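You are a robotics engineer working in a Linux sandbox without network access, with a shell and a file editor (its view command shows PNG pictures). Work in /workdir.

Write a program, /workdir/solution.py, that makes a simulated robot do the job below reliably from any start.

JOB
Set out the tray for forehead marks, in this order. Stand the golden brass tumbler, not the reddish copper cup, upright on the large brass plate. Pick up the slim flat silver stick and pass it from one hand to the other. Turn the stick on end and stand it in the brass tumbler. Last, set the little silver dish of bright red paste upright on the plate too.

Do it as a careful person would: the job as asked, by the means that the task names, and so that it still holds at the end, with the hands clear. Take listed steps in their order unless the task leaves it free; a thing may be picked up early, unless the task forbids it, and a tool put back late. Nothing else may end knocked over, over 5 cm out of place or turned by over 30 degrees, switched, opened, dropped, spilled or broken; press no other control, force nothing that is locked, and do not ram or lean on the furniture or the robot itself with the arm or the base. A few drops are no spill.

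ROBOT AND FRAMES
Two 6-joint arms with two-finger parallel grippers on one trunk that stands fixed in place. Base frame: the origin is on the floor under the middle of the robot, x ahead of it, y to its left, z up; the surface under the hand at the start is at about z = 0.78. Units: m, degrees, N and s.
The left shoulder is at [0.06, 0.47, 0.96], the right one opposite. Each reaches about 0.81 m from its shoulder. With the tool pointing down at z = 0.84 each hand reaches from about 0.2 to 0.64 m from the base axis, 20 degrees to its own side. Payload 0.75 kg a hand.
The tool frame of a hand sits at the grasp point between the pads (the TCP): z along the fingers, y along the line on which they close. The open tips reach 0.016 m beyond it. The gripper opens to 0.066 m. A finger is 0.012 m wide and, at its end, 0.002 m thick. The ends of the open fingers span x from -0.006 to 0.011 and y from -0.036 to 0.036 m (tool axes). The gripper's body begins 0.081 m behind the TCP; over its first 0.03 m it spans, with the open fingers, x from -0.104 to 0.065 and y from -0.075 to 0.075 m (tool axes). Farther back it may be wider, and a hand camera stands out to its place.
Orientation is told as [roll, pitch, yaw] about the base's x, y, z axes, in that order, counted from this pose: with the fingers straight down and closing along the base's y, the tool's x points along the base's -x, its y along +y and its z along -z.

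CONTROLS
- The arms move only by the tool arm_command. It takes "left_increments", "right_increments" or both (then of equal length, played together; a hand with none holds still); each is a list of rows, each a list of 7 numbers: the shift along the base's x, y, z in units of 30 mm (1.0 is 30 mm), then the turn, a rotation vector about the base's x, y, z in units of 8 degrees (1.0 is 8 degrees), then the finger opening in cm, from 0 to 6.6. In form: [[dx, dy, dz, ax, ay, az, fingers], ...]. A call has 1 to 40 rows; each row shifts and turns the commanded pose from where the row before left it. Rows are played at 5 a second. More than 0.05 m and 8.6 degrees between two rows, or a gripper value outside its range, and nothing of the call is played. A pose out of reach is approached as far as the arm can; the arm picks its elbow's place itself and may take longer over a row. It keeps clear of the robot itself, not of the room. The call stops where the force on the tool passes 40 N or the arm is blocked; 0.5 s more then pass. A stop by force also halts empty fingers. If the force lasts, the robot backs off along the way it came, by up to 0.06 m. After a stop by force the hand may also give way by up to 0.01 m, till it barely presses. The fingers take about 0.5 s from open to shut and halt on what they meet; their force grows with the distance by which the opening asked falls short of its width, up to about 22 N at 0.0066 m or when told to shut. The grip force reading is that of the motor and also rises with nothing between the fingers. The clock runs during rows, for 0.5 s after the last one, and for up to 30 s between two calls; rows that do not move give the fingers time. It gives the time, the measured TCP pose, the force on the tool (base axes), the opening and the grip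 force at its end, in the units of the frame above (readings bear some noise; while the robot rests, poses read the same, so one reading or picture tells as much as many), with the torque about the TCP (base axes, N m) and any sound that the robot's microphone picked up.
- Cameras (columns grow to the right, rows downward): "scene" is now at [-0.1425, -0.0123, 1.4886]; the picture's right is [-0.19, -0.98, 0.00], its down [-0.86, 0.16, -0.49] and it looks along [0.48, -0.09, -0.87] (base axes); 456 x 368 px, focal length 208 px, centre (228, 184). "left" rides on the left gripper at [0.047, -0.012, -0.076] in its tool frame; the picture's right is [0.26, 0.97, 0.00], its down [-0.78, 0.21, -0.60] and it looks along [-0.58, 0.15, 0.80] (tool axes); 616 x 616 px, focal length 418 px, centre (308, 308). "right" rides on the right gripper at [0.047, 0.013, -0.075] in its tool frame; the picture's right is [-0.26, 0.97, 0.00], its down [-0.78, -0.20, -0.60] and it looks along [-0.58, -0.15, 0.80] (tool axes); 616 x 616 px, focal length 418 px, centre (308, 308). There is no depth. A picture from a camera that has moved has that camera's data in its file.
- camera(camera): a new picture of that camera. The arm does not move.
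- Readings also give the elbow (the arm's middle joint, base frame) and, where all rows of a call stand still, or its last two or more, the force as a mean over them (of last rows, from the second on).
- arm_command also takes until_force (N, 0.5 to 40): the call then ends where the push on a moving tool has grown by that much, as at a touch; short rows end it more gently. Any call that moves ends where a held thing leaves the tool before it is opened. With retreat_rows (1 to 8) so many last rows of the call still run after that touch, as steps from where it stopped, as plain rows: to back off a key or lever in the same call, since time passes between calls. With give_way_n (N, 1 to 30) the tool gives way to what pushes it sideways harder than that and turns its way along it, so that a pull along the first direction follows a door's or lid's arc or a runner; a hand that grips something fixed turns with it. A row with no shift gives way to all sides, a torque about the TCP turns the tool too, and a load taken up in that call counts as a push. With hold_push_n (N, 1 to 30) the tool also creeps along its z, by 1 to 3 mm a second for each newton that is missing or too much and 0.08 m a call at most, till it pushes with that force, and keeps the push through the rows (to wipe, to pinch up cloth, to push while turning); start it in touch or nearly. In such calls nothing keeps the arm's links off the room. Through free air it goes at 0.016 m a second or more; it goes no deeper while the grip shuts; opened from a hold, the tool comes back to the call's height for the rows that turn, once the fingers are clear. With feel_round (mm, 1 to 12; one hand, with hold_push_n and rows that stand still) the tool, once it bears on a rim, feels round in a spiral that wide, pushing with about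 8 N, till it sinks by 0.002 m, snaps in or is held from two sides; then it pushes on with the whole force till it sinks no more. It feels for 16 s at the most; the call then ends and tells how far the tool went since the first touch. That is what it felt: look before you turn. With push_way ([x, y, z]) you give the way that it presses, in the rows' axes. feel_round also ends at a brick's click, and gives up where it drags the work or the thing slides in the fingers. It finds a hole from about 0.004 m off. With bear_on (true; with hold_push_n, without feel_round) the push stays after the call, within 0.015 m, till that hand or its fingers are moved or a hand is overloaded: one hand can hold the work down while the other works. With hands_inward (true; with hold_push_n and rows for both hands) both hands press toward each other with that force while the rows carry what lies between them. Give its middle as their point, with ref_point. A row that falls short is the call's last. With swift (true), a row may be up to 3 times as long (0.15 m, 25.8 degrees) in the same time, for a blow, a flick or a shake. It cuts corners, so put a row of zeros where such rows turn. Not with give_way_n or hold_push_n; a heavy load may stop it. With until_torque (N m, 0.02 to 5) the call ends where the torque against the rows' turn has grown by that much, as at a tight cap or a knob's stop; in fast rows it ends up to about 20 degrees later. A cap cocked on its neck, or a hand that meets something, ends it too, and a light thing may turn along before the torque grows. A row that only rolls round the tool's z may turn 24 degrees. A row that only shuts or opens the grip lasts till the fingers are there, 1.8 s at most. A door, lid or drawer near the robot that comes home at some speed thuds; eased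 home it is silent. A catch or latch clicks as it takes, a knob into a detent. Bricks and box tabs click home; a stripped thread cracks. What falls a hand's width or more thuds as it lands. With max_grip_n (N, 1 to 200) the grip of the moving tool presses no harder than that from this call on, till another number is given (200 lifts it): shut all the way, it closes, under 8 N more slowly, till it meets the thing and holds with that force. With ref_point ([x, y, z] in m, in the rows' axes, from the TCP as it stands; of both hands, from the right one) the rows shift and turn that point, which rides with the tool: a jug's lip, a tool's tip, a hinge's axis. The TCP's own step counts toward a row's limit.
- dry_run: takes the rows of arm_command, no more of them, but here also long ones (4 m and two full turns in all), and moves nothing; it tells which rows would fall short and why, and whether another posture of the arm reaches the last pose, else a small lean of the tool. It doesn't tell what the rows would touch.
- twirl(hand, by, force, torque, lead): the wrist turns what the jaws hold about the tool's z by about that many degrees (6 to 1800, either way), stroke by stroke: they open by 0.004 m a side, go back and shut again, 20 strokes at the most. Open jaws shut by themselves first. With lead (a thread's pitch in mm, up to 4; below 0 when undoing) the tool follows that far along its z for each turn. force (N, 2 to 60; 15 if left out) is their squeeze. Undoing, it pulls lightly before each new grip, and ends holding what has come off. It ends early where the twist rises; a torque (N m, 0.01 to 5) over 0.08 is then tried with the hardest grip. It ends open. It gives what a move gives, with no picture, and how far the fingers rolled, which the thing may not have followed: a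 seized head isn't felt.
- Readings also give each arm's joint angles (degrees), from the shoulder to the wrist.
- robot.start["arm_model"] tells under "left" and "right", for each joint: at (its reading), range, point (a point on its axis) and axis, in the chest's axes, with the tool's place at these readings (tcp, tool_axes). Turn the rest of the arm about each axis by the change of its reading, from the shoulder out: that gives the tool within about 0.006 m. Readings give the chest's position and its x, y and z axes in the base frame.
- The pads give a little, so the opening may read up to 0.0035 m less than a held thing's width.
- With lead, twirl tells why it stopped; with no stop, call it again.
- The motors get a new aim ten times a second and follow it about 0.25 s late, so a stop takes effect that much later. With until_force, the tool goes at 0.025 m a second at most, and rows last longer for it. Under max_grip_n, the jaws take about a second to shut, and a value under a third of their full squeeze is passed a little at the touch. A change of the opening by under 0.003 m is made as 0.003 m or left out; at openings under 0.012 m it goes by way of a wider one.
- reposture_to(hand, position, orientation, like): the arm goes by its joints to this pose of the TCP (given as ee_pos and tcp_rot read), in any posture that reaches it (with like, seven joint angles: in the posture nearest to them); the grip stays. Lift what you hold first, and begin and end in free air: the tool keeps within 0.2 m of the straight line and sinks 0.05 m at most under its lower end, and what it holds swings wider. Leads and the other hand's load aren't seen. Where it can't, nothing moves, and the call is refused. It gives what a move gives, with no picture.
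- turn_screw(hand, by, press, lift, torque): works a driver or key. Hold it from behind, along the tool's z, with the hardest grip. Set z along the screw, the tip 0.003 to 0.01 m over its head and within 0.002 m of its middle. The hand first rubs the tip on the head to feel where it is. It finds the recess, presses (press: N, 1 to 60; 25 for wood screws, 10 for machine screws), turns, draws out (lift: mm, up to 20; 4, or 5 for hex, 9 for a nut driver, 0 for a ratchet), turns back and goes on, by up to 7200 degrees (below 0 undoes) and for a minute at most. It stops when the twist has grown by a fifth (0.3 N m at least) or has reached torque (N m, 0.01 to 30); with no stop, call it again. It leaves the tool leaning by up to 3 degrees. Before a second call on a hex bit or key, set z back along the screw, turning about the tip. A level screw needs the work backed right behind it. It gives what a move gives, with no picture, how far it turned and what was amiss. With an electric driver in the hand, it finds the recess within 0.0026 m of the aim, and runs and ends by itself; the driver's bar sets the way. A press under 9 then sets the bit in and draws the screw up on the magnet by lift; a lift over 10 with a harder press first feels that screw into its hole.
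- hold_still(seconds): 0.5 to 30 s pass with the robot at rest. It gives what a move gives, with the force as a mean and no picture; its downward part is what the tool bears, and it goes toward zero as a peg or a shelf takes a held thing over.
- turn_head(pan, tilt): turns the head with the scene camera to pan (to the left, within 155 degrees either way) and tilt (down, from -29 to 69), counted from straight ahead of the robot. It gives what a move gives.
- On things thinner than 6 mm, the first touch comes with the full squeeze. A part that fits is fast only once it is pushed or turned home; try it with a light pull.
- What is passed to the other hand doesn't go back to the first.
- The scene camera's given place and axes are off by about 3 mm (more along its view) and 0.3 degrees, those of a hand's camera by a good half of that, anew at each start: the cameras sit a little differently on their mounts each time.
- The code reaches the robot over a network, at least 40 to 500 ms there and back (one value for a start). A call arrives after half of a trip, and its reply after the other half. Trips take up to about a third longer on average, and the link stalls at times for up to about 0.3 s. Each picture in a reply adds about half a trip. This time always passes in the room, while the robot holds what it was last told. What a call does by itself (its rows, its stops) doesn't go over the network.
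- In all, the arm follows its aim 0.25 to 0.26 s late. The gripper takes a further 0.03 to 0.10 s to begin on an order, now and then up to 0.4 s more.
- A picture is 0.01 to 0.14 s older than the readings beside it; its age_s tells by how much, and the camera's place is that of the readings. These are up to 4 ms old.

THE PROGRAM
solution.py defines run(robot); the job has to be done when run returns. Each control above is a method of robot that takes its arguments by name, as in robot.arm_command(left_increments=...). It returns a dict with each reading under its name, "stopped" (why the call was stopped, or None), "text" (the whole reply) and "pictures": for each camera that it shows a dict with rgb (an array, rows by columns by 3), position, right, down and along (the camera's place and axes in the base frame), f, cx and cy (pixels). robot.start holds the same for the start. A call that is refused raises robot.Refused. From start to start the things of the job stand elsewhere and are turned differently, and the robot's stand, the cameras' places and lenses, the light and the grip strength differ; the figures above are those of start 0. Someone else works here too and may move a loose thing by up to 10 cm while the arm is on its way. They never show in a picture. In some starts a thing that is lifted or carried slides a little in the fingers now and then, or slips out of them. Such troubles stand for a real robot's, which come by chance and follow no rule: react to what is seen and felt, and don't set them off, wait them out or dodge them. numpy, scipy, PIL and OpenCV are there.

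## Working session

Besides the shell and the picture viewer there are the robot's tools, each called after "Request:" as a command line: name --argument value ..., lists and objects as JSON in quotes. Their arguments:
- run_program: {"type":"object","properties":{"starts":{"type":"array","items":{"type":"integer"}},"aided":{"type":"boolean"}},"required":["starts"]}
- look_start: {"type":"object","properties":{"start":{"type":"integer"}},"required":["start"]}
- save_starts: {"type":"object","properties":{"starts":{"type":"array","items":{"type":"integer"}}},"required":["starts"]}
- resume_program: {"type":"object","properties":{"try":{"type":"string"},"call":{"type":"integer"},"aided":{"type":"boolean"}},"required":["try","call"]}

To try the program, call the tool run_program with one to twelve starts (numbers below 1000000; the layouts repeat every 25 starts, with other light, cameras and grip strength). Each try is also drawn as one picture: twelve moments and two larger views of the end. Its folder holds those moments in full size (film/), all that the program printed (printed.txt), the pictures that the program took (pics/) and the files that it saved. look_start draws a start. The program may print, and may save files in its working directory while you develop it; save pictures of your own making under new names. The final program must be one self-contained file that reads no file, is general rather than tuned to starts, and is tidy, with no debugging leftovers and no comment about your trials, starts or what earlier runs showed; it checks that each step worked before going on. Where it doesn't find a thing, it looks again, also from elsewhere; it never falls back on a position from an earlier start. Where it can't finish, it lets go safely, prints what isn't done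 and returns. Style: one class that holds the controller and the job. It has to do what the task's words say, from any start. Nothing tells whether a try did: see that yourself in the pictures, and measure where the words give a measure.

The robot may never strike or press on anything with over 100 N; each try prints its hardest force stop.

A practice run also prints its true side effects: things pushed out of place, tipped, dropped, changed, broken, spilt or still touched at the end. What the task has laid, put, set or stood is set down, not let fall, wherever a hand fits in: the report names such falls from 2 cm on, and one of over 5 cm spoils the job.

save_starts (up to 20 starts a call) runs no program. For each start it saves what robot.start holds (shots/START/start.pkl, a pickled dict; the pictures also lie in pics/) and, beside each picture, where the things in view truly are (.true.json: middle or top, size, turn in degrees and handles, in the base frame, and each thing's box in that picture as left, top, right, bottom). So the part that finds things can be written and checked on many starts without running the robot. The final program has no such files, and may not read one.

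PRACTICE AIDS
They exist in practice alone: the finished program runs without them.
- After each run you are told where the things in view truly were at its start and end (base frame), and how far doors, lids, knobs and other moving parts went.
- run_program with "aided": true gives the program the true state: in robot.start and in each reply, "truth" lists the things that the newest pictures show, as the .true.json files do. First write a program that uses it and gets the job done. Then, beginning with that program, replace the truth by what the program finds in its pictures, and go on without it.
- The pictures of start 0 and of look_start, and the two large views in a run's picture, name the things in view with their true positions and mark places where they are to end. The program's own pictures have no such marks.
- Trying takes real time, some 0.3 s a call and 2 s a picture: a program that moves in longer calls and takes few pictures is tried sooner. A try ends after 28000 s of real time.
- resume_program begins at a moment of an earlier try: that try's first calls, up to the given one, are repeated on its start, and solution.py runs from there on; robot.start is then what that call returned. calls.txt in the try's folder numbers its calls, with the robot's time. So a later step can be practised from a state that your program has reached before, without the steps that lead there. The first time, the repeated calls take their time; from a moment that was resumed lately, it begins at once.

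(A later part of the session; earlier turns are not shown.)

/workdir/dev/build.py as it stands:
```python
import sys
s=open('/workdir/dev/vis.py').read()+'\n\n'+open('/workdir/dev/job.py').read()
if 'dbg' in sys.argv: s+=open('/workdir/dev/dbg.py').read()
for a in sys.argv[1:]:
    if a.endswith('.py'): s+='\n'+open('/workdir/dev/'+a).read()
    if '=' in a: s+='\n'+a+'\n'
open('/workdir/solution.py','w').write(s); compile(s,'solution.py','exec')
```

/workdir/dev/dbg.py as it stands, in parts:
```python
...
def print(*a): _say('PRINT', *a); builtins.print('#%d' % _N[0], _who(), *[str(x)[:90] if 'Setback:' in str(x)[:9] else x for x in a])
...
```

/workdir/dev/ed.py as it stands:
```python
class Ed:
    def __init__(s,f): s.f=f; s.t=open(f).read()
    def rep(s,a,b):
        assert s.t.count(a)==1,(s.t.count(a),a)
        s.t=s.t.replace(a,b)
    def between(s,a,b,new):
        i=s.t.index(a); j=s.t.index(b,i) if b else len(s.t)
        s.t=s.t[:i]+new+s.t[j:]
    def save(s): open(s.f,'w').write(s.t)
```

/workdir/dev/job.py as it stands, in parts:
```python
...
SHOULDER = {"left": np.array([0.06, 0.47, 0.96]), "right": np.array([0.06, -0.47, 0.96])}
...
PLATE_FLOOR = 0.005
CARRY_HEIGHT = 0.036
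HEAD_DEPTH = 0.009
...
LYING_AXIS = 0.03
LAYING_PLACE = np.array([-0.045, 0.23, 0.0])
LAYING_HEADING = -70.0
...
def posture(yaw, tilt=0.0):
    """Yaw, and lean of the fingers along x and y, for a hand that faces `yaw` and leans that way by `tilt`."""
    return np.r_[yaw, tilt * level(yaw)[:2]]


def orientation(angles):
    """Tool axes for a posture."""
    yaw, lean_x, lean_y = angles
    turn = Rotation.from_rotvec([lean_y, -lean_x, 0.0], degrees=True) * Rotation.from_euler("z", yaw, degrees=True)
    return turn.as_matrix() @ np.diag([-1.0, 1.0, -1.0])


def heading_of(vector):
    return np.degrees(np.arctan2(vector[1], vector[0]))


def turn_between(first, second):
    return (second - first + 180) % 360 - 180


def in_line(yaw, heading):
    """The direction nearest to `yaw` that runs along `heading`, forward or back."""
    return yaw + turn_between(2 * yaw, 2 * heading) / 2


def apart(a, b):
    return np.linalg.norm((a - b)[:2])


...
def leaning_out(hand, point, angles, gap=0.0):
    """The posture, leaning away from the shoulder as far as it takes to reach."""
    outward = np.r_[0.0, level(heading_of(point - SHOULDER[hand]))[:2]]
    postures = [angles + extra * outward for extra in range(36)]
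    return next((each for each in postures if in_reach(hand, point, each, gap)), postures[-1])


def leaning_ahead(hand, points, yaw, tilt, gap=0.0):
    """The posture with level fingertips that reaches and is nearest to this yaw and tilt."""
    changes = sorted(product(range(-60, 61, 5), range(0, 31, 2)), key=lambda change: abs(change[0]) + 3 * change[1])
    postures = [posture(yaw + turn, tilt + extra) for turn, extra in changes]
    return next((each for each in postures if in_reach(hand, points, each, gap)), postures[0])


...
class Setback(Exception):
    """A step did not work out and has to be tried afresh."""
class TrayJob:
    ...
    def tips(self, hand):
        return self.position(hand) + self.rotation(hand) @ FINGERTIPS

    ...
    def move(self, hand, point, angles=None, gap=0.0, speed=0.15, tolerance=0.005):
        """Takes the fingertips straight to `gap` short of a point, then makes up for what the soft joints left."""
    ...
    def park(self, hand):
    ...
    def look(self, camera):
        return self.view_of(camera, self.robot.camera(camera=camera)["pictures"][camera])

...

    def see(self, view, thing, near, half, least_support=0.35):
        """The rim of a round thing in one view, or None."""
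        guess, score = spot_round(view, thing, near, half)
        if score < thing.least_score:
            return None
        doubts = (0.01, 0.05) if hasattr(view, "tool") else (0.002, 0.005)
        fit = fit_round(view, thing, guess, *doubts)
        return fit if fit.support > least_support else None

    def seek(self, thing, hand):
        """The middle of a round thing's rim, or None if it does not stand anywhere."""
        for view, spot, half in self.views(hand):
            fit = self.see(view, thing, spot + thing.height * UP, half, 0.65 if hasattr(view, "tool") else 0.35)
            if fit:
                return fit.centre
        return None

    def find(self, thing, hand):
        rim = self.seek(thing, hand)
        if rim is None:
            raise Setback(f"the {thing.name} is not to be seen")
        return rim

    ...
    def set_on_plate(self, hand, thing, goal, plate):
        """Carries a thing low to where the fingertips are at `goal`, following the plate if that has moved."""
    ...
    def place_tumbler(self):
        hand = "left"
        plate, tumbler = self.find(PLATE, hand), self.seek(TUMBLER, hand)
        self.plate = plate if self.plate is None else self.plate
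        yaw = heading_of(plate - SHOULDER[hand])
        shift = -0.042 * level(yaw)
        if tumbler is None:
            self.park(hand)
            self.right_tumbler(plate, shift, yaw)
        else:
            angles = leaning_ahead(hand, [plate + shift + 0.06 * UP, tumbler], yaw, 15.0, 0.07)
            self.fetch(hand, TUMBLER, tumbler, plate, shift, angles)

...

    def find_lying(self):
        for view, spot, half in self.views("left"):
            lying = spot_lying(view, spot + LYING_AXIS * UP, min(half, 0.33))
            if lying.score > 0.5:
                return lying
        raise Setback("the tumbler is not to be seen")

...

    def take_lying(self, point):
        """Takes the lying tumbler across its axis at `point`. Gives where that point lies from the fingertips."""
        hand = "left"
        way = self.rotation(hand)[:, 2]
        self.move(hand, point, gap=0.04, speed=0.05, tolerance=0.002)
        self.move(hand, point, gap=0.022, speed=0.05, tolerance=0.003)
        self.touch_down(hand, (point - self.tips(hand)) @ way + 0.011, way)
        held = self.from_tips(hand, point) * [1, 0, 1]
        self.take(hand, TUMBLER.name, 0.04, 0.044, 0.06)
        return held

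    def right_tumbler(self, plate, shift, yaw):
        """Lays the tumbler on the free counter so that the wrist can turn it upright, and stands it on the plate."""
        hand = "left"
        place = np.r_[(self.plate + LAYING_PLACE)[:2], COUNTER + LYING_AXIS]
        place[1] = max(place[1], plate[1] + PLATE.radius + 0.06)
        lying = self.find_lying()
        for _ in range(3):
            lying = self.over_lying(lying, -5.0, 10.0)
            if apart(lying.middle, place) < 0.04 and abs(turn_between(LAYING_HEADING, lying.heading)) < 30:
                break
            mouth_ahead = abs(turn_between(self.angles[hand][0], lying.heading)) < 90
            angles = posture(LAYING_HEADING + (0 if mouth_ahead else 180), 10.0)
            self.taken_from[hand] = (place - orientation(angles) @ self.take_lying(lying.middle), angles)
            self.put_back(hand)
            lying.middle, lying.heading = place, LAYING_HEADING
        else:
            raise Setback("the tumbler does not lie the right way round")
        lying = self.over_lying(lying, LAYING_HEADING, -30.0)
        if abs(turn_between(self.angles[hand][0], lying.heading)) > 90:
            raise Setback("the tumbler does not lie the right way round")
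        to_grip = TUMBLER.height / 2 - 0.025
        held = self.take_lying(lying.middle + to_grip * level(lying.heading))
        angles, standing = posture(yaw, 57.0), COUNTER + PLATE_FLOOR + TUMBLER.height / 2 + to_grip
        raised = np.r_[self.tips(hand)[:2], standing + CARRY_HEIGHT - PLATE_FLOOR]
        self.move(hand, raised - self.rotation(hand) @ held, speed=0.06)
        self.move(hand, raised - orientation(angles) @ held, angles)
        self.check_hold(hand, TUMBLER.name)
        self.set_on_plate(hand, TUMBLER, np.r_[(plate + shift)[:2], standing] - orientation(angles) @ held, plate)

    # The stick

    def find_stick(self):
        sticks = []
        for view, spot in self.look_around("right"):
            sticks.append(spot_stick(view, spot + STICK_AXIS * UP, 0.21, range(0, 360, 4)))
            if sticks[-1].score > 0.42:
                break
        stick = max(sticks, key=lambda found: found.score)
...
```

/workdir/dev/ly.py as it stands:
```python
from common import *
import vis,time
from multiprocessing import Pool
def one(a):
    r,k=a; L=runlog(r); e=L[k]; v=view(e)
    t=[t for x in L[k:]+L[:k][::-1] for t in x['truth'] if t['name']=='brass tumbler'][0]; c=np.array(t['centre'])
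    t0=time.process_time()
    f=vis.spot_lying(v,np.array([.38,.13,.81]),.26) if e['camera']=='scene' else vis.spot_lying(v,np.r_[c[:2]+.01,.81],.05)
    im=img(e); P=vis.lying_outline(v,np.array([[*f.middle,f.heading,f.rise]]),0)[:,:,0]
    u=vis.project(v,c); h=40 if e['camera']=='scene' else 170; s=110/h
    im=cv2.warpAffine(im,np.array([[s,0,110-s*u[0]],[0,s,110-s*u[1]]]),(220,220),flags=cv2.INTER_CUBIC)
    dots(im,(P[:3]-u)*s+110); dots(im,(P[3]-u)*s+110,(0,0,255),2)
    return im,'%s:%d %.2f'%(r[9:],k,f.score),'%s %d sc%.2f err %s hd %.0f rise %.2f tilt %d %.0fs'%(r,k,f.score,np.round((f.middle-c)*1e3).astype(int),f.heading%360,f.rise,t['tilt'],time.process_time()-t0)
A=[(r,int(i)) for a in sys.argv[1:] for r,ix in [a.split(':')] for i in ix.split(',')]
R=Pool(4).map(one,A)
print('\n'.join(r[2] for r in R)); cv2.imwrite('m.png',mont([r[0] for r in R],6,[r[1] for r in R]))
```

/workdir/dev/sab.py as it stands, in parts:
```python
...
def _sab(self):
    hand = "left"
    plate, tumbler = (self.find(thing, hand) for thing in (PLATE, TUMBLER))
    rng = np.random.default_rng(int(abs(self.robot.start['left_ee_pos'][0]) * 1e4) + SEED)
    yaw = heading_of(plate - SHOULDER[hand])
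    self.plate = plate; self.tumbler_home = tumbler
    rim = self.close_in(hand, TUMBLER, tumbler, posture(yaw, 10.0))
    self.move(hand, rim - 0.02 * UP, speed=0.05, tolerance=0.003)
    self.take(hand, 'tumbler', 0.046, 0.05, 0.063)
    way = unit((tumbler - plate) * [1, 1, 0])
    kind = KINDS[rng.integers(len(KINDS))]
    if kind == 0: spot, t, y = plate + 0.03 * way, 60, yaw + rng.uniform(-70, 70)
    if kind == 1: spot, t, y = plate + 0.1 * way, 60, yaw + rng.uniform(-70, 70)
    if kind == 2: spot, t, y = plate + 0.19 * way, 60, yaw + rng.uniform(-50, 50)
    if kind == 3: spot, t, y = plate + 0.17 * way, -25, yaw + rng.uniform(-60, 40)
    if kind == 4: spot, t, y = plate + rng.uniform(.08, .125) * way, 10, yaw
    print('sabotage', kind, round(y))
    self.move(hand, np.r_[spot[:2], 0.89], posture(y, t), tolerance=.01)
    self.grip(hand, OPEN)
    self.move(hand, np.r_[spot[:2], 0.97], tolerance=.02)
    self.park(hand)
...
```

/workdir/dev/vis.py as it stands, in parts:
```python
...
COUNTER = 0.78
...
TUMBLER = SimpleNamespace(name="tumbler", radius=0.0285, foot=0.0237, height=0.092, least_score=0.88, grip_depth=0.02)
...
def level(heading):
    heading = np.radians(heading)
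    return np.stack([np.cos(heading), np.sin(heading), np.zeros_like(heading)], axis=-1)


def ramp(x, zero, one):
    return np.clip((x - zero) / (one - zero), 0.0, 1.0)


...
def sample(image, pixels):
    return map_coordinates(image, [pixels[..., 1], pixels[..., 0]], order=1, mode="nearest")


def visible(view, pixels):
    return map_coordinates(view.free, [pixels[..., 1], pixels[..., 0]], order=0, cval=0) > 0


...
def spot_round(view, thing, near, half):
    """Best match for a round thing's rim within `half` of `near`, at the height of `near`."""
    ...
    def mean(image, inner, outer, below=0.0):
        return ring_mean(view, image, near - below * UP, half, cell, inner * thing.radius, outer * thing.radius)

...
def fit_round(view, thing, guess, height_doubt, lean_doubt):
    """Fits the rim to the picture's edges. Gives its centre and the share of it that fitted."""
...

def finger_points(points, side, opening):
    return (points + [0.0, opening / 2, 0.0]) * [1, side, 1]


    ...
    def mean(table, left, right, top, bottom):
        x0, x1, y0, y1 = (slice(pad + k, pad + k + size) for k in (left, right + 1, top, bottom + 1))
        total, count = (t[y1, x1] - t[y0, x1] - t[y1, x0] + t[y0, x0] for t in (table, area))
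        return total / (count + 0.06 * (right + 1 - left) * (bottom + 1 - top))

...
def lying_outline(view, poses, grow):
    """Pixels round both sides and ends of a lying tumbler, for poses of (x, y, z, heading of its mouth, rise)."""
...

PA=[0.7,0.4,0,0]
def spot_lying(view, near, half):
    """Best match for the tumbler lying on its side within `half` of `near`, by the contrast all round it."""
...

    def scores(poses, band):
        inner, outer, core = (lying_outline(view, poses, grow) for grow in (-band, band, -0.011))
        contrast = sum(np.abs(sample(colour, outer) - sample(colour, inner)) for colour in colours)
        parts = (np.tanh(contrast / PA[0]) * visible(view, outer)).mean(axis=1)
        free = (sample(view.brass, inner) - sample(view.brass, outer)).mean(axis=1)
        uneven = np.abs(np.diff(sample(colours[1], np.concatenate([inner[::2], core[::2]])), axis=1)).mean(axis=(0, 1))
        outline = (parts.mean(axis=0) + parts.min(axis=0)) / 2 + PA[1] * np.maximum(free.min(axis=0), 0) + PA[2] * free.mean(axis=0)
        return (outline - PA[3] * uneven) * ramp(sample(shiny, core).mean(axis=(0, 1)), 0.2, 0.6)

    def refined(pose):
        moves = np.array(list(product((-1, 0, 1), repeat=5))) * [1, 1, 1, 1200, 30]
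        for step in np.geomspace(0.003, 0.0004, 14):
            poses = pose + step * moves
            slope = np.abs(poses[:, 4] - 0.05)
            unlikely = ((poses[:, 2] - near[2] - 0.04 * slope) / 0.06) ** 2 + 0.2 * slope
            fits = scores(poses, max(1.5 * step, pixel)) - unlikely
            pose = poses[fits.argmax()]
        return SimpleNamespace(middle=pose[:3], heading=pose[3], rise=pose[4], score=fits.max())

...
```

```bash
cd /workdir/dev; grep -v "touch_down\|SHORT" ../runs/014_start0/dbg.txt | sed 's/  */ /g' | grep -B12 -A4 "^#129" | cut -c1-170; python3 - <<'E'
from ed import Ed
v=Ed('vis.py')
v.rep("PA=[0.7,0.4,0,0]\n","")
v.between("    def scores(poses, band):","    def refined(pose):",'''    def scores(poses, band):
        inner, outer, core = (lying_outline(view, poses, grow) for grow in (-band, band, -0.011))
        contrast = sum(np.abs(sample(colour, outer) - sample(colour, inner)) for colour in colours)
        parts = (np.tanh(contrast / 0.7) * visible(view, outer)).mean(axis=1)
        alone = (sample(view.brass, inner) - sample(view.brass, outer)).mean(axis=1).min(axis=0).clip(0)
        uneven = np.abs(np.diff(sample(colours[1], np.concatenate([inner[::2], core[::2]])), axis=1)).mean(axis=(0, 1))
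        outline = (parts.mean(axis=0) + parts.min(axis=0)) / 2 + 0.4 * alone - 0.5 * uneven
        return outline * ramp(sample(shiny, core).mean(axis=(0, 1)), 0.2, 0.6)

''')
v.save()
e=Ed('job.py')
e.between("        if tumbler is None:\n            self.park","            angles = leaning_ahead(hand, [plate + shift + 0.06",'''        if tumbler is None or (hand in self.taken_from and not shows_standing(self.look_down(tumbler, 0.08), tumbler)):
            self.right_tumbler(plate, shift)
        else:
''')
e.between("    def find_lying(self):","    def take_lying(self",'''    def look_down(self, point, gap, yaw=-50.0, tilt=10.0):
        """A picture from the left hand, which stands back from `point` so that the fingers do not hide it."""
        angles = leaning_out("left", point, posture(yaw, tilt), gap)
        self.move("left", point - 0.4 * gap * level(yaw), angles, gap, speed=0.12)
        return self.look("left")

    def find_lying(self, plate):
        """The best match for the lying tumbler on the plate and on the counter to its left."""
        spots = [np.r_[plate[:2] + shift, COUNTER + LYING_AXIS] for shift in LYING_SEARCH]
        lying = max((spot_lying(self.look_down(spot, 0.17), spot, 0.16) for spot in spots), key=lambda found: found.score)
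        if lying.score < 0.4:
            raise Setback("the tumbler is not to be seen")
        return lying

    def over_lying(self, lying, yaw, tilt):
        """Brings the open fingers over the lying tumbler, in line with it. Gives it as seen from there."""
        for gap in (0.13, 0.085, 0.085, 0.085, 0.085):
            yaw, near = in_line(yaw, lying.heading), np.r_[lying.middle[:2], COUNTER + LYING_AXIS]
            view = self.look_down(near, gap, yaw, tilt)
            lying = spot_lying(view, near, 0.5 * gap)
            if lying.score < 0.35 or shows_standing(view, near):
                raise Setback("the tumbler does not lie where it did")
            if gap < 0.1 and apart(lying.middle, near) < 0.012 and abs(in_line(yaw, lying.heading) - yaw) < 5:
                return lying
        raise Setback("the fingers do not line up with the lying tumbler")

''')
e.rep("@ way + 0.011, way)","@ way + 0.015, way)")
e.rep("def right_tumbler(self, plate, shift, yaw):","def right_tumbler(self, plate, shift):")
e.rep("lying = self.find_lying()","lying = self.find_lying(plate)")
e.between("            mouth_ahead = abs(","            self.taken_from[hand] = (place - orient",'''            slope = np.degrees(lying.rise - 0.05)
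            if abs(turn_between(self.angles[hand][0], lying.heading)) < 90:
                angles = posture(LAYING_HEADING, 10.0 - slope)
            else:
                angles = posture(LAYING_HEADING + 180, 10.0 + slope)
''')
e.rep("angles, standing = posture(yaw, 57.0), COUNTER + PLATE_FLOOR + TUMBLER.height / 2 + to_grip","""angles = posture(heading_of(plate - SHOULDER[hand]) - 35, 57.0)
        standing = COUNTER + PLATE_FLOOR + TUMBLER.height / 2 + to_grip""")
e.rep("LAYING_PLACE =","LYING_SEARCH = ((0.0, 0.0), (-0.04, 0.05), (0.0, 0.13), (-0.08, 0.22), (0.02, 0.24), (-0.04, 0.34))\nLAYING_PLACE =")
# see -> module level
e.between("    def see(self, view","    def seek(self","")
e.t=e.t.replace("self.see(","see(")
e.save()
v=Ed('vis.py')
v.rep("def finger_points(",'''def see(view, thing, near, half, least_support=0.35):
    """The rim of a round thing in one view, or None."""
    guess, score = spot_round(view, thing, near, half)
    if score < thing.least_score:
        return None
    doubts = (0.01, 0.05) if hasattr(view, "tool") else (0.002, 0.005)
    fit = fit_round(view, thing, guess, *doubts)
    return fit if fit.support > least_support else None


def shows_standing(view, near):
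    """Whether a close view clearly shows the tumbler's rim at its full height."""
    rim = np.r_[near[:2], COUNTER + TUMBLER.height]
    fit = see(view, TUMBLER, rim, 0.06, 0.7)
    return fit is not None and fit.centre[2] > rim[2] - 0.01


def finger_points(''')
v.save()
E
A=$(python3 idx.py 012 over_lying a); python3 ly.py $A | awk '{printf "%s:%s/%s ", $2,$3,$(NF-5)}'; python3 build.py dbg sab.py DATA=0 ONLY=1 SEED=2 "KINDS=[0,1,2,3,4]"
```

```text
 PIC 20 left over_lying<right_tumbler
 spot_lying {middle=[0.2652 0.2457 0.8055] heading=290.676 rise=0.099 score=0.906}
#98 157 l move<over_lying 4 [ -4. 1.6 -39.4] -> [276. 225.1 897.9] w66.0 g 0.0 F [2.6, -2.7, 6.2] 
#99 158 l move<over_lying 2 [-4.1 2.7 -1.9] -> [271.8 227.9 894.4] w66.0 g 0.2 F [4.3, -3.4, 6.2] 
 PIC 21 left over_lying<right_tumbler
 spot_lying {middle=[0.267 0.2467 0.8061] heading=290.517 rise=0.118 score=0.905}
#101 162 l move<take_lying 9 [ 13.3 -29.5 -41.3] -> [280.2 202.2 851.6] w66.0 g 0.0 F [-8.4, 13.3, 2.9] 
#102 164 l move<take_lying 2 [ 4.9 -3.8 1.5] -> [284.5 196.1 852.3] w66.0 g 0.1 F [-10.3, 14.4, 1.2] 
#103 165 l move<take_lying 2 [0.6 2.3 0.8] -> [285.7 196.7 852.4] w66.0 g 0.1 F [-3.3, 2.3, 0.6] 
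#104 166 l move<take_lying 4 [ -3.8 10.1 -14.9] -> [282.3 206. 839.5] w66.0 g 0.0 F [2.7, -5.9, 3.1] 
#127 194 l grip<take 4 [0. 0. 0.] -> [277.3 223.9 808.3] w56.6 g 22.2 F [4.2, -5.4, 6.5] 
#128 196 l move<take 6 [-0. -0. 36.] -> [273.1 230.5 831.8] w48.4 g 18.6 F [-2.1, 3.8, -7.3] 
#129 198 l move<take 3 [ 4.2 -6.6 12.5] -> [277.6 223.9 842.4] w39.6 g 0.1 F [1.3, -1.9, 0.7] stopped in row 3 (left hand): the held thing left the tool; the commanded po
PRINT Setback: stopped in row 3 (left hand): the held thing left the tool; the commanded pose is now the measured one
#130 200 l move<park 8 [ -0.1 0.1 140. ] -> [277.4 222.6 971.9] w39.6 g 0.1 F [-0.1, -0.3, -9.4] 
#131 204 l move<park 16 [-4.4 47.4 84.1] -> [ 276.5 267.2 1064.7] w65.6 g 0.1 F [9.1, -10.9, 4.8] 
 PIC 22 scene views<seek
16:sc0.53/263 17:sc0.60/262 18:sc0.51/262 19:sc0.59/261 20:sc0.61/263 21:sc0.59/262 22:sc0.84/253 23:sc0.95/253 24:sc1.03/253 25:sc0.89/253 26:sc1.02/253 27:sc0.97/253 28:sc0.81/70 29:sc0.79/70 30:sc0.74/70 17:sc0.76/102 18:sc0.48/102 19:sc0.36/105 20:sc0.38/104 30:sc0.76/102 31:sc0.71/103 32:sc0.63/103 33:sc0.90/249 34:sc0.96/249 35:sc0.87/249 36:sc0.83/69 37:sc0.85/69 38:sc0.83/70 49:sc0.89/249 50:sc0.91/249 51:sc1.00/249 52:sc0.79/249 53:sc0.52/247 16:sc0.51/276 26:sc0.60/280 27:sc0.59/283 28:sc0.67/280 29:sc0.92/248 30:sc0.99/249 31:sc1.01/249 32:sc0.85/248 33:sc0.88/248 34:sc0.90/247 18:sc0.81/128 19:sc0.78/128 20:sc0.75/129 21:sc0.89/250 22:sc0.94/251 23:sc0.90/250 24:sc0.81/71 25:sc0.84/71 26:sc0.82/72 
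```

Request:
run_program --starts '[3,4,8,11,18,21,22,24]' --aided true

```text
start 3: the program ran to its end; ended at 298 s after 184 calls; force stops 0; side effects: brass tumbler tipped; picture: runs/015_start3/film.png
truly, at the start (base frame, m): brass tumbler middle [0.378, 0.205, 0.826], turned 84.0 degrees; brass offering plate middle [0.304, 0.03, 0.792], turned 6.0 degrees; silver tilak stick middle [0.229, -0.199, 0.784], turned 90.0 degrees; kumkum paste dish middle [0.398, -0.164, 0.786], turned 157.0 degrees; steel water jug middle [0.55, 0.17, 0.843], turned -90.0 degrees; copper cup middle [0.54, 0.05, 0.818], turned -90.0 degrees; soap paste dish middle [0.51, 0.272, 0.787], turned -90.0 degrees; white tube rack middle [0.518, 0.475, 0.9], turned -88.0 degrees; shallow white basket middle [0.518, 0.475, 0.953], turned -88.0 degrees; sponge middle [0.55, -0.13, 0.796]
truly, at the end (base frame, m): brass tumbler middle [0.299, 0.069, 0.812], turned -30.0 degrees; brass offering plate middle [0.304, 0.03, 0.792], turned 6.0 degrees; silver tilak stick middle [0.229, -0.199, 0.784], turned 90.0 degrees; kumkum paste dish middle [0.398, -0.164, 0.786], turned 157.0 degrees; white tube rack middle [0.518, 0.475, 0.9], turned -88.0 degrees; shallow white basket middle [0.518, 0.475, 0.953], turned -88.0 degrees; soap paste dish middle [0.51, 0.272, 0.787], turned -90.0 degrees; steel water jug middle [0.55, 0.17, 0.843], turned -90.0 degrees; sponge middle [0.55, -0.13, 0.796]; copper cup middle [0.54, 0.05, 0.818], turned -90.0 degrees
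truly, parts that move: casket lid turns from 0 (shut) to 105 (open) degrees: -0 at the start, -0 to -0 on the way, -0 at the end; top right drawer unit drawer slides from 0 (shut) to 470 (open) mm: 0 at the start, 0 to 0 on the way, 0 at the end
#7 run<run sab the tumbler is not where it was
#24 _sab<run sabotage 0 8

start 4: the program ran to its end; ended at 280 s after 179 calls; force stops 0; side effects: none; picture: runs/015_start4/film.png
truly, at the start (base frame, m): brass tumbler middle [0.387, 0.193, 0.826], turned 105.0 degrees; brass offering plate middle [0.4, 0.0, 0.792], turned -90.0 degrees; silver tilak stick middle [0.317, -0.25, 0.784], turned -8.0 degrees; kumkum paste dish middle [0.467, -0.192, 0.786], turned 27.0 degrees; steel water jug middle [0.6, 0.12, 0.843], turned -90.0 degrees; soap paste dish middle [0.56, 0.222, 0.787], turned -90.0 degrees; copper cup middle [0.59, 0.0, 0.818], turned -90.0 degrees; white tube rack middle [0.567, 0.425, 0.9], turned -88.0 degrees; sponge middle [0.6, -0.18, 0.796]; shallow white basket middle [0.567, 0.425, 0.953], turned -88.0 degrees
truly, at the end (base frame, m): brass tumbler middle [0.383, 0.034, 0.831], turned 145.0 degrees; brass offering plate middle [0.4, 0.0, 0.792], turned -90.0 degrees; silver tilak stick middle [0.317, -0.25, 0.784], turned -8.0 degrees; kumkum paste dish middle [0.467, -0.192, 0.786], turned 27.0 degrees; white tube rack middle [0.567, 0.425, 0.9], turned -88.0 degrees; shallow white basket middle [0.567, 0.425, 0.953], turned -88.0 degrees; soap paste dish middle [0.56, 0.222, 0.787], turned -90.0 degrees; sponge middle [0.6, -0.18, 0.796]; steel water jug middle [0.6, 0.12, 0.843], turned -90.0 degrees
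truly, parts that move: top right drawer unit drawer slides from 0 (shut) to 470 (open) mm: 0 at the start, 0 to 0 on the way, 0 at the end; casket lid turns from 0 (shut) to 105 (open) degrees: -0 at the start, -0 to -0 on the way, -0 at the end; second right drawer unit drawer slides from 0 (shut) to 470 (open) mm: 0 at the start, 0 to 0 on the way, 0 at the end; third right drawer unit drawer slides from 0 (shut) to 470 (open) mm: 0 at the start, 0 to 0 on the way, 0 at the end
#14 _sab<run sabotage 1 -72

start 8: the program ran to its end; ended at 297 s after 191 calls; force stops 0; side effects: none; picture: runs/015_start8/film.png
truly, at the start (base frame, m): brass tumbler middle [0.357, 0.193, 0.826], turned 77.0 degrees; brass offering plate middle [0.368, 0.015, 0.792], turned 177.0 degrees; silver tilak stick middle [0.34, -0.192, 0.784], turned -29.0 degrees; kumkum paste dish middle [0.491, -0.204, 0.786], turned 97.0 degrees; steel water jug middle [0.6, 0.12, 0.843], turned -90.0 degrees; soap paste dish middle [0.56, 0.222, 0.787], turned -90.0 degrees; white tube rack middle [0.567, 0.425, 0.9], turned -88.0 degrees
truly, at the end (base frame, m): brass tumbler middle [0.341, 0.054, 0.831], turned -142.0 degrees; brass offering plate middle [0.368, 0.015, 0.792], turned 177.0 degrees; silver tilak stick middle [0.34, -0.192, 0.784], turned -29.0 degrees; kumkum paste dish middle [0.491, -0.204, 0.786], turned 97.0 degrees; white tube rack middle [0.567, 0.425, 0.9], turned -88.0 degrees; shallow white basket middle [0.567, 0.425, 0.953], turned -88.0 degrees; soap paste dish middle [0.561, 0.222, 0.787], turned -90.0 degrees; steel water jug middle [0.601, 0.12, 0.843], turned -90.0 degrees; sponge middle [0.6, -0.18, 0.796]
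truly, parts that move: top right drawer unit drawer slides from 0 (shut) to 470 (open) mm: 0 at the start, 0 to 0 on the way, 0 at the end; second right drawer unit drawer slides from 0 (shut) to 470 (open) mm: 0 at the start, 0 to 0 on the way, 0 at the end; casket lid turns from 0 (shut) to 105 (open) degrees: -0 at the start, -0 to -0 on the way, -0 at the end; third right drawer unit drawer slides from 0 (shut) to 470 (open) mm: 0 at the start, 0 to 0 on the way, 0 at the end
#8 run<run sab the tumbler is not where it was
#26 _sab<run sabotage 3 -103

start 11: the program ran to its end; ended at 305 s after 185 calls; force stops 0; side effects: brass tumbler tipped; offering plate was pushed out of place; picture: runs/015_start11/film.png
truly, at the start (base frame, m): brass tumbler middle [0.291, 0.128, 0.826], turned 122.0 degrees; brass offering plate middle [0.4, -0.05, 0.792], turned -90.0 degrees; silver tilak stick middle [0.369, -0.289, 0.784], turned 100.0 degrees; kumkum paste dish middle [0.478, -0.32, 0.786], turned -110.0 degrees; sponge middle [0.6, -0.23, 0.796]; copper cup middle [0.59, -0.05, 0.818], turned -90.0 degrees; steel water jug middle [0.6, 0.07, 0.843], turned -90.0 degrees; soap paste dish middle [0.56, 0.172, 0.787], turned -90.0 degrees; white tube rack middle [0.568, 0.375, 0.9], turned -88.0 degrees; shallow white basket middle [0.568, 0.375, 0.953], turned -88.0 degrees
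truly, at the end (base frame, m): brass tumbler middle [0.378, -0.1, 0.812], turned -14.0 degrees; brass offering plate middle [0.421, -0.101, 0.792], turned -91.0 degrees; silver tilak stick middle [0.369, -0.289, 0.784], turned 100.0 degrees; kumkum paste dish middle [0.478, -0.32, 0.786], turned -110.0 degrees; white tube rack middle [0.568, 0.375, 0.9], turned -88.0 degrees; shallow white basket middle [0.568, 0.375, 0.953], turned -88.0 degrees; soap paste dish middle [0.56, 0.172, 0.787], turned -90.0 degrees; sponge middle [0.6, -0.23, 0.796]; steel water jug middle [0.6, 0.07, 0.843], turned -90.0 degrees
truly, parts that move: top right drawer unit drawer slides from 0 (shut) to 470 (open) mm: 0 at the start, 0 to 0 on the way, 0 at the end; second right drawer unit drawer slides from 0 (shut) to 470 (open) mm: 0 at the start, 0 to 0 on the way, 0 at the end; casket lid turns from 0 (shut) to 105 (open) degrees: -0 at the start, -0 to -0 on the way, -0 at the end
#16 _sab<run sabotage 1 -15
#49 attempt<run Setback: the tumbler does not lie where it did

start 18: the program ran to its end; ended at 269 s after 191 calls; force stops 0; side effects: none; picture: runs/015_start18/film.png
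truly, at the start (base frame, m): brass tumbler middle [0.424, 0.301, 0.826], turned 162.0 degrees; brass offering plate middle [0.45, 0.0, 0.792], turned -90.0 degrees; silver tilak stick middle [0.411, -0.221, 0.784], turned -108.0 degrees; kumkum paste dish middle [0.49, -0.265, 0.786], turned -126.0 degrees; white tube rack middle [0.617, 0.425, 0.9], turned -88.0 degrees; soap paste dish middle [0.61, 0.222, 0.787], turned -90.0 degrees; steel water jug middle [0.65, 0.12, 0.843], turned -90.0 degrees; shallow white basket middle [0.617, 0.425, 0.953], turned -88.0 degrees; copper cup middle [0.64, 0.0, 0.818], turned -90.0 degrees
truly, at the end (base frame, m): brass tumbler middle [0.438, 0.038, 0.831], turned -67.0 degrees; brass offering plate middle [0.45, 0.0, 0.792], turned -90.0 degrees; silver tilak stick middle [0.411, -0.221, 0.784], turned -108.0 degrees; kumkum paste dish middle [0.49, -0.265, 0.786], turned -126.0 degrees; white tube rack middle [0.617, 0.425, 0.9], turned -88.0 degrees; shallow white basket middle [0.617, 0.425, 0.953], turned -88.0 degrees; soap paste dish middle [0.61, 0.222, 0.787], turned -90.0 degrees
truly, parts that move: top right drawer unit drawer slides from 0 (shut) to 470 (open) mm: 0 at the start, 0 to 0 on the way, 0 at the end; second right drawer unit drawer slides from 0 (shut) to 470 (open) mm: 0 at the start, 0 to 0 on the way, 0 at the end; casket lid turns from 0 (shut) to 105 (open) degrees: -0 at the start, -0 to -0 on the way, -0 at the end; alcove light switch rocker turns from -7 (shut) to 7 (open) degrees: 7 at the start, 7 to 7 on the way, 7 at the end; third right drawer unit drawer slides from 0 (shut) to 470 (open) mm: 0 at the start, 0 to 0 on the way, 0 at the end
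#23 _sab<run sabotage 1 -106

start 21: the program ran to its end; ended at 171 s after 111 calls; force stops 0; side effects: brass tumbler tipped; brass tumbler was dropped, not set down; picture: runs/015_start21/film.png
truly, at the start (base frame, m): brass tumbler middle [0.278, 0.232, 0.826], turned 159.0 degrees; brass offering plate middle [0.424, 0.036, 0.792], turned 90.0 degrees; silver tilak stick middle [0.436, -0.226, 0.784], turned 164.0 degrees; kumkum paste dish middle [0.442, -0.126, 0.786], turned -92.0 degrees; white tube rack middle [0.568, 0.475, 0.9], turned -88.0 degrees; steel water jug middle [0.6, 0.17, 0.843], turned -90.0 degrees; shallow white basket middle [0.568, 0.475, 0.953], turned -88.0 degrees; soap paste dish middle [0.56, 0.272, 0.787], turned -90.0 degrees; copper cup middle [0.59, 0.05, 0.818], turned -90.0 degrees; alcove light switch rocker middle [0.74, 0.231, 1.263], turned to 7.0 degrees (shut -7.0, open 7.0); top right drawer unit drawer middle [0.493, 0.098, 0.659], slid to 0.0 (shut 0.0, open 0.47); steel water pot middle [0.686, 0.418, 0.813], turned -90.0 degrees
truly, at the end (base frame, m): brass offering plate middle [0.424, 0.036, 0.792], turned 90.0 degrees; silver tilak stick middle [0.436, -0.226, 0.784], turned 164.0 degrees; kumkum paste dish middle [0.442, -0.126, 0.786], turned -92.0 degrees; white tube rack middle [0.568, 0.475, 0.9], turned -88.0 degrees; shallow white basket middle [0.568, 0.475, 0.953], turned -88.0 degrees; soap paste dish middle [0.56, 0.272, 0.787], turned -90.0 degrees; steel water jug middle [0.6, 0.17, 0.843], turned -90.0 degrees; sponge middle [0.6, -0.13, 0.796]
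truly, parts that move: alcove light switch rocker turns from -7 (shut) to 7 (open) degrees: 7 at the start, 7 to 7 on the way, 7 at the end; top right drawer unit drawer slides from 0 (shut) to 470 (open) mm: 0 at the start, 0 to 0 on the way, 0 at the end; second right drawer unit drawer slides from 0 (shut) to 470 (open) mm: 0 at the start, 0 to 0 on the way, 0 at the end
#14 _sab<run sabotage 1 -70
#15 run<run sab stopped in row 6 (left hand): the held thing left the tool; the commanded pose is now the measured one
#47 attempt<run Setback: the tumbler is not to be seen
#78 attempt<run Setback: the tumbler is not to be seen
#109 attempt<run Setback: the tumbler is not to be seen

start 22: the program ran to its end; ended at 304 s after 181 calls; force stops 0; side effects: none; picture: runs/015_start22/film.png
truly, at the start (base frame, m): brass tumbler middle [0.418, 0.257, 0.826], turned 119.0 degrees; brass offering plate middle [0.375, 0.028, 0.792], turned 83.0 degrees; silver tilak stick middle [0.29, -0.241, 0.784], turned -97.0 degrees; kumkum paste dish middle [0.368, -0.194, 0.786], turned -96.0 degrees; sponge middle [0.6, -0.18, 0.796]; copper cup middle [0.59, 0.0, 0.818], turned -90.0 degrees; white tube rack middle [0.568, 0.425, 0.9], turned -88.0 degrees; steel water jug middle [0.6, 0.12, 0.843], turned -90.0 degrees; shallow white basket middle [0.568, 0.425, 0.953], turned -88.0 degrees; soap paste dish middle [0.56, 0.222, 0.787], turned -90.0 degrees
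truly, at the end (base frame, m): brass tumbler middle [0.353, 0.068, 0.831], turned -64.0 degrees; brass offering plate middle [0.375, 0.028, 0.792], turned 83.0 degrees; silver tilak stick middle [0.29, -0.241, 0.784], turned -97.0 degrees; kumkum paste dish middle [0.368, -0.194, 0.786], turned -96.0 degrees; white tube rack middle [0.568, 0.425, 0.9], turned -88.0 degrees; shallow white basket middle [0.568, 0.425, 0.953], turned -88.0 degrees; soap paste dish middle [0.56, 0.222, 0.787], turned -90.0 degrees; steel water jug middle [0.6, 0.12, 0.843], turned -90.0 degrees; sponge middle [0.6, -0.18, 0.796]
truly, parts that move: top right drawer unit drawer slides from 0 (shut) to 470 (open) mm: 0 at the start, 0 to 0 on the way, 0 at the end; casket lid turns from 0 (shut) to 105 (open) degrees: -0 at the start, -0 to -0 on the way, -0 at the end; second right drawer unit drawer slides from 0 (shut) to 470 (open) mm: 0 at the start, 0 to 0 on the way, 0 at the end; alcove light switch rocker turns from -7 (shut) to 7 (open) degrees: 7 at the start, 7 to 7 on the way, 7 at the end
#18 _sab<run sabotage 0 -26

start 24: the program ran to its end; ended at 104 s after 78 calls; force stops 0; side effects: none; picture: runs/015_start24/film.png
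truly, at the start (base frame, m): brass tumbler middle [0.415, 0.246, 0.826], turned -95.0 degrees; brass offering plate middle [0.346, 0.039, 0.792], turned -17.0 degrees; silver tilak stick middle [0.318, -0.193, 0.784], turned 171.0 degrees; kumkum paste dish middle [0.494, -0.179, 0.786], turned 101.0 degrees; white tube rack middle [0.568, 0.475, 0.9], turned -88.0 degrees; steel water jug middle [0.6, 0.17, 0.843], turned -90.0 degrees; soap paste dish middle [0.56, 0.272, 0.787], turned -90.0 degrees; shallow white basket middle [0.568, 0.475, 0.953], turned -88.0 degrees; copper cup middle [0.59, 0.05, 0.818], turned -90.0 degrees; sponge middle [0.6, -0.13, 0.796]; alcove light switch rocker middle [0.74, 0.231, 1.263], turned to 7.0 degrees (shut -7.0, open 7.0); top right drawer unit drawer middle [0.493, 0.098, 0.659], slid to 0.0 (shut 0.0, open 0.47)
truly, at the end (base frame, m): brass tumbler middle [0.319, 0.075, 0.831], turned -87.0 degrees; brass offering plate middle [0.346, 0.039, 0.792], turned -17.0 degrees; silver tilak stick middle [0.318, -0.193, 0.784], turned 171.0 degrees; kumkum paste dish middle [0.494, -0.179, 0.786], turned 101.0 degrees; white tube rack middle [0.568, 0.475, 0.9], turned -88.0 degrees; shallow white basket middle [0.568, 0.475, 0.953], turned -88.0 degrees; soap paste dish middle [0.56, 0.272, 0.787], turned -90.0 degrees; steel water jug middle [0.6, 0.17, 0.843], turned -90.0 degrees; sponge middle [0.6, -0.13, 0.796]
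truly, parts that move: alcove light switch rocker turns from -7 (shut) to 7 (open) degrees: 7 at the start, 7 to 7 on the way, 7 at the end; top right drawer unit drawer slides from 0 (shut) to 470 (open) mm: 0 at the start, 0 to 0 on the way, 0 at the end; casket lid turns from 0 (shut) to 105 (open) degrees: -0 at the start, -0 to -0 on the way, -0 at the end; second right drawer unit drawer slides from 0 (shut) to 470 (open) mm: 0 at the start, 0 to 0 on the way, 0 at the end
#7 run<run sab the tumbler is not where it was
#25 _sab<run sabotage 4 -57
```

```bash
cd /workdir; for s in 3 11; do echo == $s; grep -v "SHORT" runs/015_start$s/dbg.txt | sed 's/  */ /g' | awk '/touch_down/{l=$0; n++; next} {if(n)print n"x", l; n=0; print}' | tail -34 | cut -c1-150; done; grep -c SHORT runs/015*/dbg.txt
```

```text
== 3
 PIC 29 left look_down<over_lying
 spot_lying {middle=[0.2608 0.2501 0.8109] heading=288.107 rise=0.052 score=0.889}
 spot_round tumbler ([0.258 0.2298 0.872 ], 0.250)
#122 206 l move<look_down 4 [ 1. 3.6 -37.3] -> [267.5 229.7 901.8] w66.1 g 0.1 F [1.0, -3.3, 7.1] 
#123 207 l move<look_down 2 [-0.8 2.3 -5.8] -> [266.8 231.6 896.6] w66.1 g 0.1 F [1.1, -4.2, 6.3] 
 PIC 30 left look_down<over_lying
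 spot_lying {middle=[0.2605 0.2497 0.8096] heading=288.384 rise=0.039 score=0.888}
 spot_round tumbler ([0.2567 0.2338 0.872 ], 0.269)
#125 211 l move<take_lying 9 [ 9.8 -30.9 -40. ] -> [275.2 205.5 852.7] w66.1 g 0.0 F [-7.7, 13.3, 3.3] 
#126 212 l move<take_lying 2 [ 1.4 -4.8 3.9] -> [276.7 198.9 855.1] w66.1 g 0.0 F [-7.9, 11.3, 0.3] 
#127 214 l move<take_lying 2 [-0.1 1.8 1.5] -> [276.8 198.5 855. ] w66.1 g 0.1 F [1.6, -4.3, 1.9] 
#128 215 l move<take_lying 2 [-0.2 2.2 1.6] -> [275.9 199.7 854.4] w66.1 g 0.2 F [7.2, -10.2, -0.4] 
#129 216 l move<take_lying 4 [ -2.1 9.5 -13.3] -> [274.4 209.4 841.4] w66.1 g 0.1 F [5.6, -10.4, -0.2] 
27x #156 249 l touch_down<take_lying 2 [-0.3 0.8 -1.5] -> [268.5 229. 808.9] w66.1 g 0.0 F [2.0, -3.1, 5.5] 
#157 251 l grip<take 4 [0. 0. 0.] -> [268.6 229.5 808.6] w54.5 g 26.2 F [2.0, -2.5, 6.6] 
#158 253 l move<take 6 [ 0.2 -0.2 35.8] -> [263.8 237.3 830.5] w54.5 g 26.5 F [-0.8, 0.8, -10.9] 
#159 254 l move<take 4 [ 5. -8. 13.9] -> [268.2 228.1 843. ] w55.7 g 26.5 F [-1.9, 1.6, -11.0] 
#160 257 l move<right_tumbler 7 [-3.1 9. 39.3] -> [266.3 232.7 885.1] w55.7 g 26.1 F [7.7, -12.1, -7.2] 
#161 258 l move<right_tumbler 2 [-1.2 4.4 -2.8] -> [265.2 237.2 883.3] w55.7 g 25.7 F [10.1, -15.2, -4.0] 
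#162 262 l move<right_tumbler 18 [-0.5 0.2 0.8] -> [269.9 237.2 894.4] w55.7 g 26.0 F [1.0, -3.3, 5.9] 
#163 263 l move<right_tumbler 2 [ -5.2 0.2 -10.3] -> [264.9 237.5 884.6] w55.7 g 26.3 F [0.0, 1.5, 5.2] 
#164 268 l move<set_on_plate 17 [ 13.1 -169.6 -0.5] -> [273.2 71.8 880.2] w55.7 g 26.0 F [-8.7, 12.2, 3.8] 
#165 269 l move<set_on_plate 2 [ 4.8 -3.9 3.9] -> [277.6 66.9 882.9] w55.7 g 26.2 F [-9.5, 8.7, 3.2] 
 PIC 31 scene set_on_plate<right_tumbler
 spot_round plate ([0.2981 0.0318 0.7997], 0.793)
 fit_round plate {centre=[0.2989 0.0324 0.7975] support=0.875}
#167 271 l move<set_on_plate 4 [ 0.4 1. -14.8] -> [280.9 64.5 871.6] w55.7 g 26.1 F [1.2, -3.1, 5.2] 
#168 272 l move<set_on_plate 3 [-2.9 3.4 -3.5] -> [278.7 66.6 868.9] w55.7 g 26.3 F [1.3, -3.8, 4.1] 
11x #179 285 l touch_down<set_on_plate 1 [0. 0. 7.3] -> [279.6 69.2 854.8] w55.7 g 26.0 F [0.2, 0.9, -0.2] 
#180 287 l grip<withdraw 4 [0. 0. 0.] -> [279.1 69.5 854.5] w65.8 g 0.0 F [1.3, 0.2, 0.0] 
#181 290 l move<withdraw 9 [ 6.5 58.3 38.1] -> [283.8 126.2 884.8] w65.8 g 0.0 F [9.0, -9.3, -8.2] 
#182 292 l move<park 6 [-0.2 0.2 96.4] -> [283.8 128.5 977.5] w65.8 g 0.1 F [-0.8, -2.5, -10.2] 
#183 297 l move<park 23 [-10.8 141.5 78.5] -> [ 272.8 268.9 1066.7] w65.8 g 0.0 F [-5.6, 5.0, -10.4] 
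 PIC 32 scene run<run
== 11
 spot_round tumbler ([0.3351 0.1546 0.872 ], 0.316)
#132 224 l move<look_down 4 [ 2.5 -7.3 -44.1] -> [343.4 152.5 897. ] w66.0 g 0.1 F [-12.5, 16.9, -1.3] 
 PIC 35 left look_down<over_lying
 spot_lying {middle=[0.3456 0.1678 0.8089] heading=285.861 rise=0.085 score=0.902}
 spot_round tumbler ([0.336 0.1615 0.872 ], 0.416)
#134 229 l move<take_lying 10 [ 15.2 -33.1 -40.2] -> [358.4 119.7 858.1] w66.0 g 0.3 F [-13.3, 21.3, 0.1] 
#135 230 l move<take_lying 4 [ -1.9 7.9 -17.1] -> [358.5 122.8 843.4] w66.0 g 0.0 F [4.5, -5.5, 4.0] 
#136 232 l move<take_lying 2 [-2. 4.8 -2.4] -> [354.2 129.7 833.7] w66.0 g 0.1 F [9.5, -13.2, 0.8] 
#137 233 l move<take_lying 3 [ 2.3 -2.1 7.3] -> [354.7 131.5 834. ] w66.0 g 0.1 F [-4.8, 7.5, -4.8] 
#138 234 l move<take_lying 3 [ 1.8 -3.9 7. ] -> [357. 129.2 835.7] w66.0 g 0.1 F [-2.5, 4.6, -5.7] 
22x #160 260 l touch_down<take_lying 2 [-0.2 0.8 -1.5] -> [351.9 144.5 807.7] w66.0 g 0.1 F [12.9, -18.2, -4.8] 
#161 262 l grip<take 4 [0. 0. 0.] -> [351.9 145. 807.9] w54.3 g 33.1 F [1.0, -2.1, 1.3] 
#162 264 l move<take 6 [ 0.1 -0.1 35.9] -> [352.1 145.1 838.3] w54.3 g 33.1 F [-1.7, 3.5, -9.1] 
#163 265 l move<take 2 [-0.1 -0.2 5.5] -> [353.2 143.6 845.5] w54.3 g 33.1 F [10.0, -12.0, -6.8] 
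#164 267 l move<right_tumbler 6 [-1.7 6.9 36.3] -> [351.9 148.4 881.3] w54.3 g 32.7 F [8.9, -11.7, -6.4] 
#165 271 l move<right_tumbler 18 [-1.3 3.6 4.7] -> [354.2 151.3 906.3] w54.3 g 32.9 F [1.8, -2.4, 5.0] 
#166 273 l move<right_tumbler 3 [ -3.6 0.7 -20.3] -> [350.6 152. 886.9] w54.3 g 33.0 F [4.0, 0.8, 5.2] 
#167 277 l move<set_on_plate 18 [ 25.9 -170.7 -0.9] -> [374. -13.6 876.8] w53.0 g 33.2 F [-11.7, 13.5, 2.5] 
#168 279 l move<set_on_plate 3 [ 2.5 -5.1 9.2] -> [375.5 -19.2 882.1] w53.0 g 32.8 F [-7.7, 8.6, 0.8] 
 PIC 36 scene set_on_plate<right_tumbler
 spot_round plate ([ 0.4239 -0.1015 0.8014], 0.745)
 fit_round plate {centre=[ 0.4211 -0.1034 0.8008] support=0.896}
#170 281 l move<set_on_plate 7 [ 22.7 -50.5 3.9] -> [401.1 -70.8 887.9] w53.0 g 33.0 F [-13.1, 15.0, 2.8] 
 PIC 37 scene set_on_plate<right_tumbler
 spot_round plate ([ 0.4211 -0.1034 0.8008], 0.761)
 fit_round plate {centre=[ 0.422 -0.1043 0.8 ] support=0.833}
#172 283 l move<set_on_plate 5 [ -2.9 1.1 -17.9] -> [399. -71.8 875.7] w53.0 g 33.2 F [4.1, -3.0, 3.8] 
#173 285 l move<set_on_plate 3 [-0.8 2.1 -5.7] -> [397.2 -70.2 869.2] w53.0 g 33.3 F [-4.4, 2.0, 3.5] 
7x #180 293 l touch_down<set_on_plate 1 [0. 0. 9.6] -> [396.3 -70.9 865.5] w53.0 g 32.9 F [-0.3, 0.0, 2.4] 
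#181 295 l grip<withdraw 4 [0. 0. 0.] -> [396. -70.2 864.7] w66.0 g 0.1 F [1.4, -1.9, 0.7] 
#182 297 l move<withdraw 9 [ 1.9 58.7 38.1] -> [397.5 -10.5 887.7] w66.0 g 0.1 F [12.9, -13.7, -7.2] 
#183 299 l move<park 6 [-0.2 0.3 93.5] -> [400.2 -11.9 976.4] w66.0 g 0.0 F [-2.4, 1.1, -8.8] 
#184 304 l move<park 22 [-127.2 281.9 79.6] -> [ 275.4 264.9 1080. ] w66.0 g 0.1 F [8.5, -10.0, 3.7] 
 PIC 38 scene run<run
runs/015_start11/dbg.txt:0
runs/015_start18/dbg.txt:0
runs/015_start21/dbg.txt:1
runs/015_start22/dbg.txt:0
runs/015_start24/dbg.txt:0
runs/015_start3/dbg.txt:0
runs/015_start4/dbg.txt:0
runs/015_start8/dbg.txt:0
```

```bash
cd /workdir; python3 - <<'E'
import re,glob,numpy as np
for d in sorted(glob.glob('runs/00[89]*')):
    T=open(d+'/dbg.txt').read().split('\n'); out=[]
    for i,l in enumerate(T):
        if 'grip<take' in l:
            z=lambda l: float(re.search(r'-> \[(.*?)\]',l).group(1).split()[2])
            j=i+1; seq=[]
            while j<len(T) and ('move<take' in T[j] or 'move<set_on_plate' in T[j] or 'move<fetch' in T[j]):
                seq.append(('c' if 'take' not in T[j] else '')+'%.0f'%(z(T[j])-z(l))); j+=1
            if any('c' in s for s in seq): out.append(l.split()[2]+':'+','.join(seq))
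    print(d[5:].ljust(12),*out)
E
```

```text
008_start0   l:19,36,c42 l:13,36,c44,c28 r:16,36,c50,c38
008_start1   l:25,36,c33 r:10,36,c54,c37
008_start10  l:21,36,c37,c30 r:13,36,c52,c38
008_start11  l:16,37,c42,c30 r:16,36,c50,c35,c33
008_start12  l:15,35,c45,c31 r:15,34,c47,c33
008_start13  l:11,36,c44,c31 r:10,35,c53,c41,c30,c28
008_start3   l:18,35,c45,c32 r:19,35,c45,c33,c28
008_start4   l:16,36,c43,c31 r:12,35,c54,c35
008_start5   l:18,35,c43,c32 r:12,35,c49,c36,c31
008_start7   l:18,36,c35,c32 r:14,34,c52,c38
008_start8   l:16,36,c43,c32 r:14,38,c50,c43,c35
008_start9   l:17,36,c42,c35,c31 r:8,35,c58,c36
009_start13  l:12,35,c46,c33 r:10,36,c54,c38
009_start14  l:23,36,c35,c31
009_start15  l:26,35,c32 r:17,37,c47,c39
009_start16  l:20,36,c38,c31 r:8,37,c56,c36
009_start17  l:18,36,c38,c28 r:10,37,c26,c21,c19
009_start18  l:16,36,c40,c31 r:12,34,c51,c38,c29
009_start19  l:24,36,c39,c31 r:11,35,c53,c41,c34
009_start20  l:22,35,c39,c32 r:18,35,c46,c33
009_start21  l:22,36,c35,c31 r:14,36,c55,c42
009_start22  l:18,35,c42,c33 r:19,36,c44,c34
009_start23  l:16,36,c41,c31
009_start24  l:17,35,c49
```

```bash
cd /workdir/dev; python3 - <<'E'
from ed import Ed
e=Ed('job.py')
e.rep("CARRY_HEIGHT = 0.036","CARRY_HEIGHT = 0.04")
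e.between("        lying = self.over_lying(lying, LAYING_HEADING, -30.0)","    # The stick",'''        lying = self.over_lying(lying, LAYING_HEADING, -35.0)
        if abs(turn_between(self.angles[hand][0], lying.heading)) > 90:
            raise Setback("the tumbler does not lie the right way round")
        angles = posture(heading_of(plate - SHOULDER[hand]) - 35, 52.0)
        middle = np.r_[(plate + shift)[:2], COUNTER + PLATE_FLOOR + TUMBLER.height / 2]
        goal = middle - orientation(angles) @ self.take_lying(lying.middle)
        raised = np.r_[self.tips(hand)[:2], goal[2] + 0.048]
        self.move(hand, raised, speed=0.06)
        self.move(hand, raised, angles)
        self.move(hand, np.r_[goal[:2], raised[2]], speed=0.08)
        self.set_on_plate(hand, TUMBLER, goal, plate)
        self.park(hand)
        if not self.stands(self.find(TUMBLER, hand)):
            raise Setback("the tumbler has not stayed upright")

''')
e.rep("not shows_standing(self.look_down(tumbler, 0.08), tumbler)):","not self.stands(tumbler)):")
e.rep("    def find_lying(self, plate):",'''    def stands(self, rim):
        return shows_standing(self.look_down(rim, 0.08), rim)

    def find_lying(self, plate):''')
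e.rep('''    def take_lying(self, point):
        """Takes the lying tumbler across its axis at `point`. Gives where that point lies from the fingertips."""''','''    def take_lying(self, point):
        """Takes the lying tumbler by its middle, at `point`. Gives where that lies from the fingertips."""''')
e.save()
s=Ed('sab.py')
s.rep("    self.move(hand, np.r_[spot[:2], 0.89], posture(y, t), tolerance=.01)","    self.move(hand, np.r_[spot[:2], 0.89], posture(y, t), tolerance=.01, speed=.08)")
s.save()
E
python3 build.py dbg sab.py DATA=0 ONLY=1 SEED=3 "KINDS=[0,1,2,3,4,4]"; grep -h SHORT ../runs/015_start21/dbg.txt | tr '|' '\n' | grep -i "reach\|stopped"
```

```text
 stopped in row 6 (left hand): the held thing left the tool; the commanded pose is now the measured one
```

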